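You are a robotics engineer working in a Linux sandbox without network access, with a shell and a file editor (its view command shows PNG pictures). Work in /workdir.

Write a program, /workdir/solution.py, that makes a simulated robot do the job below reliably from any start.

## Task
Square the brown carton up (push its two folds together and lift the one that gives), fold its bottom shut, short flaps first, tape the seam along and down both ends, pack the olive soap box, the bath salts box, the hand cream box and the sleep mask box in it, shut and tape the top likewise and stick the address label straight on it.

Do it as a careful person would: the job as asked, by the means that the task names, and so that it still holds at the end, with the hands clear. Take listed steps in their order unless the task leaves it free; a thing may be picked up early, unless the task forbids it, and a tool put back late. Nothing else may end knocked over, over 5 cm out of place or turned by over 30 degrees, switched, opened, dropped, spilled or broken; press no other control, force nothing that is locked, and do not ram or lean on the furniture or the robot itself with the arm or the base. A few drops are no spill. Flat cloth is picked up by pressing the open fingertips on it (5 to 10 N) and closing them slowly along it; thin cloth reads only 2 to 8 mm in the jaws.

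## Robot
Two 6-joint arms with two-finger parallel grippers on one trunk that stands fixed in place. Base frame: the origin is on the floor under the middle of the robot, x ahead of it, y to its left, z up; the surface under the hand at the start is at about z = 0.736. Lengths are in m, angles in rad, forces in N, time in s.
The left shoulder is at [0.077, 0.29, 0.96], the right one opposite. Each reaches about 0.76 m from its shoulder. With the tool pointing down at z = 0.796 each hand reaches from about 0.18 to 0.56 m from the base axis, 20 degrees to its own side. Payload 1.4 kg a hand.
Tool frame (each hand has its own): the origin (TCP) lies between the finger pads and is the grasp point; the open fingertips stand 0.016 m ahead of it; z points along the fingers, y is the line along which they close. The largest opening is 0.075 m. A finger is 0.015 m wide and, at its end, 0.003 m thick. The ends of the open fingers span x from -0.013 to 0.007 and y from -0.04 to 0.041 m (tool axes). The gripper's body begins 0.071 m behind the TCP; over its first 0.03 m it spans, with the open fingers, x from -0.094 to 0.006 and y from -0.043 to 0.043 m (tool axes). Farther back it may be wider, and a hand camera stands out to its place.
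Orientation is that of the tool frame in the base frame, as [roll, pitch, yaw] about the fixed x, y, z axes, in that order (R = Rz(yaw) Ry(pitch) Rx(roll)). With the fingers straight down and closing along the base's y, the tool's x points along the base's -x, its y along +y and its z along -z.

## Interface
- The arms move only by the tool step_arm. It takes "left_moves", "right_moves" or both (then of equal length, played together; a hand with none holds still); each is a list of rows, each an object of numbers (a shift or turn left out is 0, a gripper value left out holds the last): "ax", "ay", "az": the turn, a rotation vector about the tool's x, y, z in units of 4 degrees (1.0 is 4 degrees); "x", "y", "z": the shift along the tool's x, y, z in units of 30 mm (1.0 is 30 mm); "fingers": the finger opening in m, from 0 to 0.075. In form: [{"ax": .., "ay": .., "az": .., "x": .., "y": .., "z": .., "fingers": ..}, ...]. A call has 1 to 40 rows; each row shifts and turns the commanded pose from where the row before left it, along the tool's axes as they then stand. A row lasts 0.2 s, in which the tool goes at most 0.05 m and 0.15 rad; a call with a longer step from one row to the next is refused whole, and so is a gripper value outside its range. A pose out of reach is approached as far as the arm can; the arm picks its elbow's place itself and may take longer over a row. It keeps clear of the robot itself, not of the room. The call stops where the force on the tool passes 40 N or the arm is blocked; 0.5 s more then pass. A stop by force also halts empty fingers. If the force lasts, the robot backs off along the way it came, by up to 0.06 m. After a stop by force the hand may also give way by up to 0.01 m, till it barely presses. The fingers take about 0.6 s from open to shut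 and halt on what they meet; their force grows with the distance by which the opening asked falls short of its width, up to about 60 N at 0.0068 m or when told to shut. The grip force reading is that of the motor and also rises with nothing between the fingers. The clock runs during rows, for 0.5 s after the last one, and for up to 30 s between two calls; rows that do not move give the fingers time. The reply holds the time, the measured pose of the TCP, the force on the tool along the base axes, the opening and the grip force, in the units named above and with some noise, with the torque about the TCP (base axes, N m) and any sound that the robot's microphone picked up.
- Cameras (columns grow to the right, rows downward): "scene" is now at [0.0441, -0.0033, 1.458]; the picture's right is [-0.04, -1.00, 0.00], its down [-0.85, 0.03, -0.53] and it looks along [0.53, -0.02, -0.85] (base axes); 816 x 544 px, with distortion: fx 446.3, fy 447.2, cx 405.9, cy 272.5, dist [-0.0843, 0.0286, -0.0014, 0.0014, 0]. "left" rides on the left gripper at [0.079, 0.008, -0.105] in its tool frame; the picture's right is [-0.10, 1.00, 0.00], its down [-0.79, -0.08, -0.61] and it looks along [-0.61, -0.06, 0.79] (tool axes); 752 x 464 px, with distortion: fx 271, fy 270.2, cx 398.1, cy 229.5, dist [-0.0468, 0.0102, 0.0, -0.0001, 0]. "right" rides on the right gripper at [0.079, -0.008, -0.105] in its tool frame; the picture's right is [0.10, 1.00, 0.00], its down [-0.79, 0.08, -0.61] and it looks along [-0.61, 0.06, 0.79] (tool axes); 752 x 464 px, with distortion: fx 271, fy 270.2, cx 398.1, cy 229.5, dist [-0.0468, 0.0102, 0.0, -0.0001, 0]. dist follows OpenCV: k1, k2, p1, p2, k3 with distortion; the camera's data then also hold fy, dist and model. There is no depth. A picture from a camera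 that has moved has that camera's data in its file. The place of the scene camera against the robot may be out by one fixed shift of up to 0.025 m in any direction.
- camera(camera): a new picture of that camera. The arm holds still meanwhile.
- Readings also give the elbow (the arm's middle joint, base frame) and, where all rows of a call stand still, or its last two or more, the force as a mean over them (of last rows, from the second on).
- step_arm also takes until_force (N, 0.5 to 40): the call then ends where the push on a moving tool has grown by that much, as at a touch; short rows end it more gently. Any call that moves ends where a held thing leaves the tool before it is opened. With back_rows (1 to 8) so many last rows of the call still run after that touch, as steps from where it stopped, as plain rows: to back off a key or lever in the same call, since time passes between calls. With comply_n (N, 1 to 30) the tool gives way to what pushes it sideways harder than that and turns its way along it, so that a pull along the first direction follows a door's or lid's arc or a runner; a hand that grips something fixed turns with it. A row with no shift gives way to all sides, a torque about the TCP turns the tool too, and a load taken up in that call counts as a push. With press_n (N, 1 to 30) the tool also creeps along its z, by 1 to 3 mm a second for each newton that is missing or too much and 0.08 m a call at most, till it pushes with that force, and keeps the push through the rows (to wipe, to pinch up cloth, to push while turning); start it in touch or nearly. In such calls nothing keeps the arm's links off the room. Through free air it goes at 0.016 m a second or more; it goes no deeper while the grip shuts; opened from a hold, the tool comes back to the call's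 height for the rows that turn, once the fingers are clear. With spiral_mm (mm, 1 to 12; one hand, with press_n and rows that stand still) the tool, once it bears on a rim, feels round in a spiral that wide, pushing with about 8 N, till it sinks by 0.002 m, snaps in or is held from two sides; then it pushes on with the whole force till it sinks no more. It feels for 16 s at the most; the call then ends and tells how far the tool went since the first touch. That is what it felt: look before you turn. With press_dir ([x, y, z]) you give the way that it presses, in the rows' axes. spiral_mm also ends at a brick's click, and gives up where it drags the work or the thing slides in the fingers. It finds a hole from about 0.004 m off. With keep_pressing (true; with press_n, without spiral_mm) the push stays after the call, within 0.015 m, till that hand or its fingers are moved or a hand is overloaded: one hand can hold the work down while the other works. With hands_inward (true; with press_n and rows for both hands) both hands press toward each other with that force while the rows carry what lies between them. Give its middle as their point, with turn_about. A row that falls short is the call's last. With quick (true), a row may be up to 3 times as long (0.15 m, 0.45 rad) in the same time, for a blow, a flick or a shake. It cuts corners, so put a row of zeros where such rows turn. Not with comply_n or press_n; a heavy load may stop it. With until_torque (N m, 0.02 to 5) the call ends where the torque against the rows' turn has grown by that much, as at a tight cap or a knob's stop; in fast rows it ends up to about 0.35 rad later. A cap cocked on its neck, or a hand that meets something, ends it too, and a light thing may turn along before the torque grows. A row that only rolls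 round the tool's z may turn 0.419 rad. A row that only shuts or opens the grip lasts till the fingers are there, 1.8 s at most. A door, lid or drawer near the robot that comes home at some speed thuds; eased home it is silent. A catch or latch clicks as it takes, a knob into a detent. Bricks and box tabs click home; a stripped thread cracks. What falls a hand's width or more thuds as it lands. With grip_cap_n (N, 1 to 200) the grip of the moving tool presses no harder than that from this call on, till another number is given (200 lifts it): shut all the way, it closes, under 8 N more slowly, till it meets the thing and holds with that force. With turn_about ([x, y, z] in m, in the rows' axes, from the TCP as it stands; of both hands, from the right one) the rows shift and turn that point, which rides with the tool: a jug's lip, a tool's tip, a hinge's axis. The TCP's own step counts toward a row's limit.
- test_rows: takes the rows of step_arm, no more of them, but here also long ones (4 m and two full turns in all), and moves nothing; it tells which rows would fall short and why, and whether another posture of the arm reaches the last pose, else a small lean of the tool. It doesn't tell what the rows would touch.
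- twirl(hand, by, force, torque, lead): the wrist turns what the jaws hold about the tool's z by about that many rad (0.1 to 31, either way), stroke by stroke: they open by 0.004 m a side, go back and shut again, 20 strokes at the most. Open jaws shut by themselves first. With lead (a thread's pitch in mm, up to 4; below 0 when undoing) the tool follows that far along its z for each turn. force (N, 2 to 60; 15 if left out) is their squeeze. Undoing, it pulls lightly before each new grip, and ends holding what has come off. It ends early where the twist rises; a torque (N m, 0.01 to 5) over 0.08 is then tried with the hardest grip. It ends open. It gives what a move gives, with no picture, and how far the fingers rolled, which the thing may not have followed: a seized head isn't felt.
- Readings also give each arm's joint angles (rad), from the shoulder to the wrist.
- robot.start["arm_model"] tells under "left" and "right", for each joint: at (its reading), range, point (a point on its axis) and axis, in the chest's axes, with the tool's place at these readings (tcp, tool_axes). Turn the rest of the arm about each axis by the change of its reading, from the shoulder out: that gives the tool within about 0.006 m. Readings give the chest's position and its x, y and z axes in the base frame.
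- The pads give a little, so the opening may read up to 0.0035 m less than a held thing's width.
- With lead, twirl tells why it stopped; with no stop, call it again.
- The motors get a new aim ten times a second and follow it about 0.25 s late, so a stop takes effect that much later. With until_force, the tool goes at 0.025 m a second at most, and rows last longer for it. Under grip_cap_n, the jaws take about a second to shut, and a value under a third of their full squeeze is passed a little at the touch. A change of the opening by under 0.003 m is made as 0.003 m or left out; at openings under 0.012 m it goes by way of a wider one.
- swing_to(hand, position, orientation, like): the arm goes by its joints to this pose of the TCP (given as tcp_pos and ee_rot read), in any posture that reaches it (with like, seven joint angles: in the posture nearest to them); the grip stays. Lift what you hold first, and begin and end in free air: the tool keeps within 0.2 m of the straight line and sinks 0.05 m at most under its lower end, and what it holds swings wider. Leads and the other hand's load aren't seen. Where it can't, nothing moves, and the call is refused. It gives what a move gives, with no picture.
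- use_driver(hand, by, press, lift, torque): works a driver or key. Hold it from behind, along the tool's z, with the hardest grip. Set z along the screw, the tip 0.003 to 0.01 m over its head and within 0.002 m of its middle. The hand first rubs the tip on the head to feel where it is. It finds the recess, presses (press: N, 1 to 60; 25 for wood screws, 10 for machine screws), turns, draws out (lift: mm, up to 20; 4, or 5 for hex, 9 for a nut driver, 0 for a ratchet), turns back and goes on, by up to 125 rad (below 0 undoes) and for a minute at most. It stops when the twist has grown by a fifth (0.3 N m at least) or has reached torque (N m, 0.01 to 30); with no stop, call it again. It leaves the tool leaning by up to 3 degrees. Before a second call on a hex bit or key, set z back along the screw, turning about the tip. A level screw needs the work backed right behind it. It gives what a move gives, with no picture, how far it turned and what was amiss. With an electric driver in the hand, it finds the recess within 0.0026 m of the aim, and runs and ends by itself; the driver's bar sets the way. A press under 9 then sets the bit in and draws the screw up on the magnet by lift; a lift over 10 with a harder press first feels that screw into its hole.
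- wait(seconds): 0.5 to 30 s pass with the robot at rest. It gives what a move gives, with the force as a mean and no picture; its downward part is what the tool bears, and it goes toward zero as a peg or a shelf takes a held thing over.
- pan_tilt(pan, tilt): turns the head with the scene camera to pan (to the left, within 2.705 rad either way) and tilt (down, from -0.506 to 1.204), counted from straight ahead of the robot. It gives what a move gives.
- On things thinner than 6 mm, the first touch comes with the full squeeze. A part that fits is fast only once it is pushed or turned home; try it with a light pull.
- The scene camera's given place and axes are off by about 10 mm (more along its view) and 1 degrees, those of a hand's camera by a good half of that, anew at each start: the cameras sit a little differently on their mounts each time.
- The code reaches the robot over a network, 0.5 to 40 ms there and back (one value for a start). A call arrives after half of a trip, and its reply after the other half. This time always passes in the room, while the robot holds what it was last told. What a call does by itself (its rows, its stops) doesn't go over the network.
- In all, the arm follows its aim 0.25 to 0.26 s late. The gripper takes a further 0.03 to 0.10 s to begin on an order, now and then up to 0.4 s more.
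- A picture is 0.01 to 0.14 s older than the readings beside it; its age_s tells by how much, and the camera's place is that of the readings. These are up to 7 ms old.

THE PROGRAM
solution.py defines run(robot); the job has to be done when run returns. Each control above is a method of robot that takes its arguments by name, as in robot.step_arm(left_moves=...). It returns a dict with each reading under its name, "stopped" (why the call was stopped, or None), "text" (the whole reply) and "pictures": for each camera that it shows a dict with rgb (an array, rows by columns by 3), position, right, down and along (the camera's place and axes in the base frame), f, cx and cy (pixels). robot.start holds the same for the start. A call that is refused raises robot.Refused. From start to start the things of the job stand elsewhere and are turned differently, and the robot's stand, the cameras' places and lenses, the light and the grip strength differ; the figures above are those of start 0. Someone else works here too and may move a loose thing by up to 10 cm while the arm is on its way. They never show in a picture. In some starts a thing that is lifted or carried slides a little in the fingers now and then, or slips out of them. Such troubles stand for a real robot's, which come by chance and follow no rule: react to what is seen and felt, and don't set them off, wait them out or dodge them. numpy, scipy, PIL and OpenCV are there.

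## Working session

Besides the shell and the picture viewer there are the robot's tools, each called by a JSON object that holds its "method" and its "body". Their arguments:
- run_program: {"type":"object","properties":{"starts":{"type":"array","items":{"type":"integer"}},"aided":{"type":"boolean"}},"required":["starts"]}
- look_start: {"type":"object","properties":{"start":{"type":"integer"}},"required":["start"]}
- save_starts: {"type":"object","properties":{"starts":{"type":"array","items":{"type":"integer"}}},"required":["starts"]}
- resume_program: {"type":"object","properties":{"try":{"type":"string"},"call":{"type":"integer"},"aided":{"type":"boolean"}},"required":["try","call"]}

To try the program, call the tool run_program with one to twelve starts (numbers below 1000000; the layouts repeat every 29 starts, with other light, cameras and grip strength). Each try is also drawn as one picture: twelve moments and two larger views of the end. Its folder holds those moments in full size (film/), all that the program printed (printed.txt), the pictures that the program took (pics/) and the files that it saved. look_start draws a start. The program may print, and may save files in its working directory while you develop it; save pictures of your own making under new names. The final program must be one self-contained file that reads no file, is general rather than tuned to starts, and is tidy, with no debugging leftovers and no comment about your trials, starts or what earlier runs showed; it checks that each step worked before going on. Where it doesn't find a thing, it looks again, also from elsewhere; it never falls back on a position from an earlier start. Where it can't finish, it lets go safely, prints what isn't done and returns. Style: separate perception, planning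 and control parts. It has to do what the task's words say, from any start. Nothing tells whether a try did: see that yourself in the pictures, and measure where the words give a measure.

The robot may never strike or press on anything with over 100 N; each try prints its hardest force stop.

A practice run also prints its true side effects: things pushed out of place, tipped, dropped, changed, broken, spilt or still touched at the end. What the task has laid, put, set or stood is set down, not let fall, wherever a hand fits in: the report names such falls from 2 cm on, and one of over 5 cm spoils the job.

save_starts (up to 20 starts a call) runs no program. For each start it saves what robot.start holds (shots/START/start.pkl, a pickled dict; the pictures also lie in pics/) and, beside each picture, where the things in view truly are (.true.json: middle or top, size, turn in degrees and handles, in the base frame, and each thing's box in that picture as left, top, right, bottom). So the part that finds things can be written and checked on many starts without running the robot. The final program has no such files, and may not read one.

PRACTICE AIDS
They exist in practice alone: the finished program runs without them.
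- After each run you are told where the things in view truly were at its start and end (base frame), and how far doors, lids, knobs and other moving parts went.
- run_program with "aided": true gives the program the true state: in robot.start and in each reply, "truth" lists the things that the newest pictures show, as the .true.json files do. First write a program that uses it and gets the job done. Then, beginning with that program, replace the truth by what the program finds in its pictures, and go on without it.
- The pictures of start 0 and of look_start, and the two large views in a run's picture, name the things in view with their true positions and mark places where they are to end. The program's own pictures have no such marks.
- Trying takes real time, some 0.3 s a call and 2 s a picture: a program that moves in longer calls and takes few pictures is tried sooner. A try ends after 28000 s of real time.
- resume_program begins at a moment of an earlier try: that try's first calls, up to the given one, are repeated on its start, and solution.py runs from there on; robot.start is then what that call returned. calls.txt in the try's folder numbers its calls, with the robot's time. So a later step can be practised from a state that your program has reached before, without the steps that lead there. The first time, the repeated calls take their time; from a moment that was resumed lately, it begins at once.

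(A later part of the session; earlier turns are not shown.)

{"method": "resume_program", "body": {"try": "049_start14", "call": 297, "aided": true}}

```text
start 14: the program ran to its end; ended at 595 s after 21 calls; force stops 1, the hardest at 44 N; side effects: supply carton front top is still touched; picture: runs/053_start14/film.png
truly, at the start (base frame, m): brown carton middle [0.415, -0.135, 0.743], turned -92.0 degrees; olive soap box middle [0.365, 0.076, 0.757], turned 79.0 degrees; brown carton inside top [0.371, -0.133, 0.824], turned -92.0 degrees; bath salts box middle [0.437, 0.221, 0.763], turned 77.0 degrees; hand cream box middle [0.474, 0.082, 0.757], turned 60.0 degrees; sleep mask box middle [0.337, 0.208, 0.755], turned 159.0 degrees; address label middle [0.608, 0.067, 0.816], turned -90.0 degrees; brown carton left bottom flap middle [0.329, -0.101, 0.749], turned to 0.0 degrees (shut 90.0, open 0.0); brown carton front bottom flap middle [0.324, -0.131, 0.743], turned to 0.0 degrees (shut 90.0, open 0.0); brown carton left wall middle [0.416, -0.104, 0.749], turned to 2.0 degrees (shut 90.0, open 0.0); brown carton back bottom flap middle [0.318, -0.291, 0.752], turned to 0.0 degrees (shut 90.0, open 0.0); brown carton back wall middle [0.409, -0.294, 0.752], turned to 178.0 degrees (shut 90.0, open 0.0); brown carton left top flap middle [0.504, -0.108, 0.749], turned to 0.0 degrees (shut 90.0, open 0.0); twine spool middle [0.407, 0.32, 0.786], turned -87.0 degrees; brown carton front top flap middle [0.507, -0.138, 0.743], turned to 0.0 degrees (shut 90.0, open 0.0); brown carton back top flap middle [0.5, -0.298, 0.752], turned to 0.0 degrees (shut 90.0, open 0.0)
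truly, at the end (base frame, m): brown carton middle [0.462, -0.172, 0.906], turned -87.0 degrees; olive soap box middle [0.365, 0.076, 0.757], turned 79.0 degrees; hand cream box middle [0.474, 0.082, 0.757], turned 60.0 degrees; sleep mask box middle [0.337, 0.208, 0.755], turned 159.0 degrees; address label middle [0.608, 0.067, 0.817], turned -90.0 degrees; brown carton left wall middle [0.456, -0.064, 0.824], turned to 87.6 degrees (shut 90.0, open 0.0); brown carton left top flap middle [0.369, -0.069, 0.824], turned to 1.3 degrees (shut 90.0, open 0.0); brown carton right top flap middle [0.381, -0.291, 0.825], turned to 1.3 degrees (shut 90.0, open 0.0); brown carton front top flap middle [0.371, -0.177, 0.905], turned to 1.9 degrees (shut 90.0, open 0.0); brown carton right wall middle [0.468, -0.287, 0.824], turned to 87.6 degrees (shut 90.0, open 0.0); brown carton left bottom flap middle [0.505, -0.101, 0.826], turned to 89.9 degrees (shut 90.0, open 0.0); brown carton right bottom flap middle [0.513, -0.244, 0.823], turned to 89.9 degrees (shut 90.0, open 0.0); brown carton front bottom flap middle [0.512, -0.169, 0.866], turned to 90.2 degrees (shut 90.0, open 0.0); brown carton back wall middle [0.462, -0.178, 0.743], turned to 92.4 degrees (shut 90.0, open 0.0); brown carton back bottom flap middle [0.513, -0.176, 0.783], turned to 90.2 degrees (shut 90.0, open 0.0); brown carton back top flap middle [0.371, -0.184, 0.743], turned to 1.0 degrees (shut 90.0, open 0.0)
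truly, parts that move: brown carton left bottom flap turns from 90 (shut) to 0 (open) degrees: 0 at the start, 0 to 89.9 on the way, 89.9 at the end; brown carton front bottom flap turns from 90 (shut) to 0 (open) degrees: 0 at the start, 0 to 90.2 on the way, 90.2 at the end; brown carton left wall turns from 90 (shut) to 0 (open) degrees: 2 at the start, 2 to 87.6 on the way, 87.6 at the end; brown carton back bottom flap turns from 90 (shut) to 0 (open) degrees: 0 at the start, 0 to 90.2 on the way, 90.2 at the end; brown carton back wall turns from 90 (shut) to 0 (open) degrees: 178 at the start, 92.4 to 178 on the way, 92.4 at the end; brown carton left top flap turns from 90 (shut) to 0 (open) degrees: 0 at the start, 0 to 1.5 on the way, 1.3 at the end; brown carton front top flap turns from 90 (shut) to 0 (open) degrees: 0 at the start, 0 to 12.1 on the way, 1.9 at the end; brown carton back top flap turns from 90 (shut) to 0 (open) degrees: 0 at the start, 0 to 1.2 on the way, 1 at the end
   #298  C[ 0.431 -0.17   0.872] yaw-94 z[0. 0. 1.] th87.6 bot[? 90 ? 90] top[? 2 1 2]
pinch [20. 55.  0. 20. 45.  0.] 0.019955844122715716
!! ease left -0.001 0.83
!! ease right -0.0 0.71
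#303  l [ 0.386 -0.055  0.869] lag[ 1 -2  1] a[-1  0  0] P[-1 -4  1] w0.0 | r [ 0.366 -0.28   0.872] lag[-2  0  5] a[0 0 0] P[0 4 1] w0.0
   #304  C[ 0.433 -0.17   0.89 ] yaw-93 z[0.22 0.02 0.98] th87.6 bot[90 90 90 90] top[1 1 ? 2]
       [[-112, -49, 4], [113, -58, 0]]
   #305  C[ 0.438 -0.171  0.898] yaw-93 z[0.45 0.   0.9 ] th87.6 bot[90 90 90 90] top[1 1 ? 2]
       [[-113, -49, 5], [113, -58, 1]]
   #306  C[ 0.452 -0.173  0.83 ] yaw-86 z[ 0.99  0.07 -0.12] th87.6 bot[90 90 90 90] top[1 1 1 1]
       [[-113, -113, -49], [93, -111, -87]]
   #307  C[ 0.458 -0.173  0.824] yaw-87 z[ 1.    0.05 -0.  ] th87.6 bot[90 90 90 90] top[1 1 1 1]
       [[-106, -98, -37], [92, -97, -67]]
   #308  C[ 0.458 -0.174  0.824] yaw-87 z[1.   0.04 0.  ] th87.6 bot[90 90 90 90] top[3 1 1 1]
       [[-101, -85, -34], [86, -83, -64]]
#308  l [ 0.42  -0.074  0.909] lag[  0 -19  30] a[-5 -3 -3] P[ 0 -1 -2] w0.0 | r [ 0.398 -0.262  0.907] lag[-5 20 28] a[6 0 0] P[ 1  1 -3] w0.0
   #310  C[ 0.459 -0.185  0.838] yaw-87 z[ 1.    0.05 -0.  ] th87.6 bot[? ? ? ?] top[4 1 1 1]
SNAP lying call 310
pinch [20. 55.  0. 20. 45.  0.] 0.019955844122715716
  #314 stops so far: 1, the hardest at 44 N | stopped in row 1 (right hand): the force on the tool passed its limit at 44 N (the readings are from after the stop); the commanded pose is now the measured one
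  #315 stops so far: 1, the hardest at 44 N
  #316 stops so far: 1, the hardest at 44 N
#316  l [ 0.414 -0.051  0.833] lag[0 0 0] a[0 0 0] P[0 0 0] w0.0 | r [ 0.399 -0.272  0.907] lag[-1  1  2] a[1 0 0] P[0 0 0] w0.0
   #317  C[ 0.462 -0.175  0.824] yaw-87 z[ 1.    0.06 -0.  ] th87.6 bot[? ? ? ?] top[2 1 1 1]
UNFINISHED stopped
```

```bash
cd /workdir && ls && ls src dev tmp && wc -l src/*.py dev/*.py
```

```text
dev
pics
runs
shots
solution.py
src
start0
tmp
dev:
__pycache__
build.py
dev.py
dry.py
flatfit.py
ident.py
lib.py
mk.sh
v.py
view.py
vis.py

src:
00_base.py
05_things.py
10_control.py
20_calib.py
50_plan.py

tmp:
__pycache__
air.py
c1.py
c2.py
c3.py
c4.py
c5.py
carve.py
fit_007_start0.pkl
fit_007_start7.pkl
guard.py
gunreach.py
gunv.py
k.py
k2.py
kin0.py
lay.py
m0.png
m1.png
mont.py
o0
o1
ov.py
pick.py
roll.py
shape.py
shape2.py
sight.pkl
summ.py
t.py
w2.py
w3.py
z.py
  266 src/00_base.py
   44 src/05_things.py
  229 src/10_control.py
  176 src/20_calib.py
  137 src/50_plan.py
    3 dev/build.py
  264 dev/dev.py
   15 dev/dry.py
   82 dev/flatfit.py
   34 dev/ident.py
  149 dev/lib.py
   16 dev/v.py
   22 dev/view.py
   11 dev/vis.py
 1448 total
```

```bash
cd /workdir && cat src/00_base.py src/05_things.py
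```

```text
"""Make up a flat carton, pack four boxes in it, tape it and label it, with two arms.

The parts, in order: geometry and the robot's model, control, perception, planning, the job.
Poses are (position, rotation matrix) in the base frame; lengths are in m and angles in rad.
"""
import itertools

import cv2
import numpy as np
from scipy.optimize import least_squares
from scipy.spatial.distance import cdist
from scipy.spatial.transform import Rotation

# ======================================================================================
# Geometry
# ======================================================================================

rad, deg, norm = np.radians, np.degrees, np.linalg.norm
X, Y, UP = np.eye(3)


def vec(*values):
    return np.array(values, float)


def unit(v):
    return np.asarray(v, float) / norm(v)


def level(v):
    """The horizontal direction of a vector."""
    return unit([v[0], v[1], 0.0])


def cross(a, b):
    return vec(a[1] * b[2] - a[2] * b[1], a[2] * b[0] - a[0] * b[2], a[0] * b[1] - a[1] * b[0])


def heading(v):
    return np.arctan2(v[1], v[0])


def wrap(angle, period=2 * np.pi):
    return (angle + period / 2) % period - period / 2


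def rot_x(a):
    c, s = np.cos(a), np.sin(a)
    return np.array([[1, 0, 0], [0, c, -s], [0, s, c]])


def rot_y(a):
    c, s = np.cos(a), np.sin(a)
    return np.array([[c, 0, s], [0, 1, 0], [-s, 0, c]])


def rot_z(a):
    c, s = np.cos(a), np.sin(a)
    return np.array([[c, -s, 0], [s, c, 0], [0, 0, 1]])


def turn(v):
    """The rotation matrix of a rotation vector."""
    return cv2.Rodrigues(np.asarray(v, float))[0]


def turn_of(R):
    """The rotation vector of a rotation matrix."""
    return Rotation.from_matrix(R).as_rotvec()


def compose(a, b):
    return a[0] + a[1] @ b[0], a[1] @ b[1]


def invert(a):
    return -a[1].T @ a[0], a[1].T


def place(pose, points):
    """Points given in a pose's frame, in the outer frame."""
    return pose[0] + np.asarray(points, float) @ pose[1].T


def local(pose, points):
    """Points given in the outer frame, in a pose's frame."""
    return (np.asarray(points, float) - pose[0]) @ pose[1]


def shifted(pose, by):
    return (pose[0] + by,) + pose[1:]


def swung(pose, pivot, rotation):
    """The pose turned about a point by a rotation vector."""
    Q = turn(rotation)
    return pivot + Q @ (pose[0] - pivot), Q @ pose[1]


def pushing(pose, force):
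    """A pose in which the tool also pushes with a force."""
    return pose[0], pose[1], np.asarray(force, float)


def push_of(pose):
    return pose[2] if len(pose) > 2 else np.zeros(3)


def blend(a, b, t):
    return a[0] + (b[0] - a[0]) * t, a[1] @ turn(turn_of(a[1].T @ b[1]) * t), push_of(a) + (push_of(b) - push_of(a)) * t


def apart(a, b):
    """Distance and angle between two poses."""
    return norm(a[0] - b[0]), np.arccos(np.clip((np.sum(a[1] * b[1]) - 1) / 2, -1, 1))


# ======================================================================================
# The robot's model
# ======================================================================================

HANDS = ("left", "right")
SIDE = {"left": 1, "right": -1}
OTHER = {"left": "right", "right": "left"}
DOWN = np.diag([-1.0, 1.0, -1.0])
OPEN = 0.075
TIP = vec(0.0, 0.0, 0.016)                    # end of the fingers, tool frame
JOINT_MIN = vec(-2.58, -1.535, 0.035, -1.535, 0.035, -2.059)
JOINT_MAX = vec(2.58, 2.059, 3.054, 1.535, 3.106, 2.059)
UPPER_ARM, FOREARM, WRIST_LINK = 0.264, vec(0.245, 0.0, 0.06), 0.074
WRIST_TO_TCP = vec(0.044, 0.0, 0.1663)
STIFFNESS = vec(80.0, 80.0, 80.0, 10.0, 10.0, 10.0)   # of the motors, N m per rad
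FLEX = vec(1.2, 1.2, 1.2, 9.0, 8.0, 8.0) * 1e-3   # sag that the motors miss, rad per N m of the arm's weight
GIVE = 0.5 * FLEX                                 # the same for loads on the tool


# Balls (x, y, z, radius) that cover one finger, from its inner face outward, and the rest of the hand.
FINGER_BALLS = np.array([(0.001, 0.001, 0.012, 0.004), (-0.004, 0.003, 0.002, 0.005)]
                        + [(x, 0.006, -0.012, 0.0065) for x in (-0.002, -0.018)]
                        + [(x, 0.01, -0.03, 0.0105) for x in (-0.006, -0.023, -0.04)]
                        + [(x, 0.018, -0.057, 0.0165) for x in (-0.011, -0.042, -0.073)])
HAND_BALLS = np.array([(x, y, -0.086, 0.017) for x in (-0.079, -0.056, -0.032, -0.009) for y in (-0.029, 0.0, 0.029)]
                      + [(x, 0.0, -0.123, 0.01) for x in (0.0, 0.02, 0.04, 0.06)] + [(0.089, 0.0, -0.121, 0.02)]
                      + [(-0.044, 0.0, z, 0.031) for z in (-0.115, -0.14, -0.166)])
FOREARM_BALLS = np.array([(x, 0.0, 0.06, 0.038) for x in (0.245, 0.205, 0.165)]
                         + [(0.125, 0.0, 0.053, 0.04), (0.085, 0.0, 0.046, 0.046), (0.04, 0.0, 0.04, 0.055), (0.0, 0.0, 0.0, 0.05)])


def hand_balls(width):
    finger = FINGER_BALLS + (0.0, width / 2, 0.0, 0.0)
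    return np.vstack([finger, finger * (1, -1, 1, 1), HAND_BALLS])


class Arm:
    """The links of one arm, with its shoulder shifted from the nominal place."""

    def __init__(self, hand, shift=(0.0, 0.0, 0.0)):
        self.side = SIDE[hand]
        self.shoulder = vec(0.06, 0.3 * self.side, 0.96) + shift

    def chain(self, q):
        """Tool pose, and a point and the axis of each joint."""
        s = self.side
        R1 = rot_z(-s * q[0])
        p2 = self.shoulder + 0.02 * R1[:, 0]
        p3 = p2 + R1 @ vec(np.sin(q[1]), 0, np.cos(q[1])) * UPPER_ARM
        p4 = p3 + R1 @ rot_y(q[1] + q[2] - np.pi / 2) @ FOREARM
        R4 = R1 @ rot_y(q[1] + q[2] + q[3] - np.pi)
        p5 = p4 - WRIST_LINK * R4[:, 2]
        R5 = R4 @ rot_x(s * (q[4] - np.pi / 2))
        R = R5 @ rot_z(s * q[5]) @ DOWN
        points = np.array([self.shoulder, p2, p3, p4, p5, p5])
        axes = np.array([-s * UP, R1[:, 1], R1[:, 1], R1[:, 1], s * R4[:, 0], s * R5[:, 2]])
        return (p5 + R @ WRIST_TO_TCP, R), points, axes

    def forward(self, q):
        return self.chain(q)[0]

    def inverse(self, pose):
        """Joint angles for a tool pose, and by how far the arm is too short (it is stretched then)."""
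        s = self.side
        w = pose[0] - pose[1] @ WRIST_TO_TCP - self.shoulder
        yaw = heading(w)
        R = rot_z(-yaw) @ pose[1]
        pitch = np.arctan2(R[0, 2], R[2, 2])
        r = np.hypot(w[0], w[1]) - 0.02 - WRIST_LINK * np.sin(pitch)
        z = w[2] - WRIST_LINK * np.cos(pitch)
        fore, d = norm(FOREARM), max(np.hypot(r, z), 1e-6)
        c = (d * d + UPPER_ARM ** 2 - fore ** 2) / (2 * d * UPPER_ARM)
        q2 = np.arctan2(r, z) - np.arccos(min(max(c, -1), 1))
        q3 = np.arctan2(r - UPPER_ARM * np.sin(q2), z - UPPER_ARM * np.cos(q2)) + np.arctan2(FOREARM[2], FOREARM[0]) - q2
        M = rot_y(pitch - np.pi).T @ R @ DOWN
        q = vec(-s * yaw, q2, q3 % (2 * np.pi), wrap(pitch - q2 - q3),
                np.pi / 2 + s * np.arctan2(-M[1, 2], M[2, 2]), s * np.arctan2(-M[0, 1], M[0, 0]))
        return q, d - UPPER_ARM - fore

    def joints(self, pose):
        return self.inverse(pose)[0]

    def jacobian(self, q, at):
        """How a point of the tool moves with each joint, 3 by 6."""
        pose, points, axes = self.chain(q)
        return np.cross(axes, place(pose, at) - points).T

    def balls(self, q, width):
        """Centres and radii of balls that cover the fingers, the hand and the arm, in that order."""
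        pose, points, axes = self.chain(q)
        p2, p3, p4, p5 = points[1:5]
        hand, wrist = hand_balls(width), self.side * axes[4]
        forearm = (p3, rot_z(-self.side * q[0]) @ rot_y(q[1] + q[2] - np.pi / 2))
        centres = [place(pose, hand[:, :3]), p5 + 0.055 * wrist, p5 + 0.025 * wrist, (p4 + p5) / 2 + 0.03 * wrist,
                   place(forearm, FOREARM_BALLS[:, :3]), p3 + np.outer((0.2, 0.4, 0.6, 0.8), p2 - p3)]
        return np.vstack(centres), np.r_[hand[:, 3], 0.037, 0.033, 0.033, FOREARM_BALLS[:, 3], [0.042] * 4]

    def gravity_torques(self, q):
        (_, R), points, axes = self.chain(q)
        p2, p3, p4, p5 = points[1:5]
        centres = np.array([p2, (p2 + p3) / 2, (p3 + p4) / 2, 0.3 * p4 + 0.7 * p5, p5 + 0.03 * R[:, 2], p5 + 0.085 * R[:, 2]])
        weights = 9.81 * vec(0.0, 1.24, 0.85, 0.46, 0.35, 0.51)
        arms = np.cumsum((weights[:, None] * centres)[::-1], 0)[::-1] - np.cumsum(weights[::-1])[::-1, None] * points
        return arms[:, 0] * axes[:, 1] - arms[:, 1] * axes[:, 0]


NOMINAL = {hand: Arm(hand) for hand in HANDS}


class TrueArm(Arm):
    """An arm as it really is: its joints are off from their readings and give under its weight."""

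    def __init__(self, hand, shift=(0.0, 0.0, 0.0), offset=(0.0,) * 6):
        super().__init__(hand, shift)
        self.offset = np.array(offset)

    def from_reading(self, q):
        return q + self.offset + FLEX * self.gravity_torques(q)

    def to_reading(self, q):
        return q - self.offset - FLEX * self.gravity_torques(q)

    def margin(self, q, short):
        return min((q - self.offset - JOINT_MIN).min(), (JOINT_MAX - q + self.offset).min(), -12.0 * (short + 0.002))

    def slack(self, pose):
        """How far inside the arm's reach a pose is, in rad of the tightest joint; below 0 is outside."""
        return self.margin(*self.inverse(pose))


def tool(yaw=0.0, pitch=0.0, roll=0.0):
    """Tool rotation from degrees: pitch 0 points down and 90 level, toward the heading yaw."""
    return rot_z(rad(yaw)) @ rot_y(-rad(pitch)) @ DOWN @ rot_z(rad(roll))


def pointing(z, y):
    """The tool rotation with the fingers along z that closes as nearly along y as it can."""
    z = unit(z)
    x = unit(cross(y, z))
    return np.column_stack([x, cross(z, x), z])


def holding(point, R, at=TIP):
    """The tool pose with rotation R that brings its own point `at` to a point."""
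    return np.asarray(point, float) - R @ at, R


class Unfinished(Exception):
    """A step cannot be done; the text says which."""


# ======================================================================================
# The things' models
# ======================================================================================

LONG, SHORT, BOARD = 0.22, 0.16, 0.004        # the carton's inner length and width, its board
FLAP = 0.081
LONG_HINGE, SHORT_HINGE = 0.0505, 0.0465      # from the middle of the walls to the flaps' creases
INSET = 0.003                                 # of a flap's side from its wall's corner
NEAR, RIGHT, FAR, LEFT = range(4)             # the walls of the standing carton
END_WALL = {"left": LEFT, "right": RIGHT}
UPPER, LOWER = range(2)
SQUARE = np.pi / 2


class Carton:
    """Four hinged walls round the z axis, the long ones along x, with a flap at either end of each.

    `angle` is that of the near left corner. A flap is at 0 in line with its wall and at SQUARE when shut."""

    def __init__(self, pose, angle=SQUARE, flaps=None):
        self.pose, self.angle = pose, angle
        self.flaps = np.zeros((2, 4)) if flaps is None else np.array(flaps, float)

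    def wall(self, wall):
        """A wall's frame: in the middle of its board, x along it, y inward and z along the carton's axis."""
        slant = vec(np.cos(self.angle), np.sin(self.angle), 0.0)
        middle = (-SHORT * slant, LONG * X, SHORT * slant, -LONG * X)[wall] / 2
        R = rot_z(np.pi * (wall // 2) + self.angle * (wall % 2))
        return compose(self.pose, (middle - BOARD / 2 * R[:, 1], R))

    def flap(self, wall, end=UPPER, angle=None):
        """A flap's frame: in the middle of its crease, x along that, y inward and z to its free edge."""
        angle = self.flaps[end, wall] if angle is None else angle
        R = rot_y(np.pi * end)
        return compose(self.wall(wall), ((LONG_HINGE, SHORT_HINGE)[wall % 2] * R[:, 2], R @ rot_x(-angle)))

    def panels(self):
        """The walls, the upper flaps and the lower flaps, as boxes: pose and half sizes."""
        halves = [vec((LONG, SHORT)[wall % 2] / 2, BOARD / 2, (LONG_HINGE, SHORT_HINGE)[wall % 2]) for wall in range(4)]
        return [(self.wall(wall), halves[wall]) for wall in range(4)] + [
            (compose(self.flap(wall, end), (FLAP / 2 * UP, np.eye(3))), vec(halves[wall][0] - INSET, BOARD / 2, FLAP / 2))
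            for end in (UPPER, LOWER) for wall in range(4)]
```

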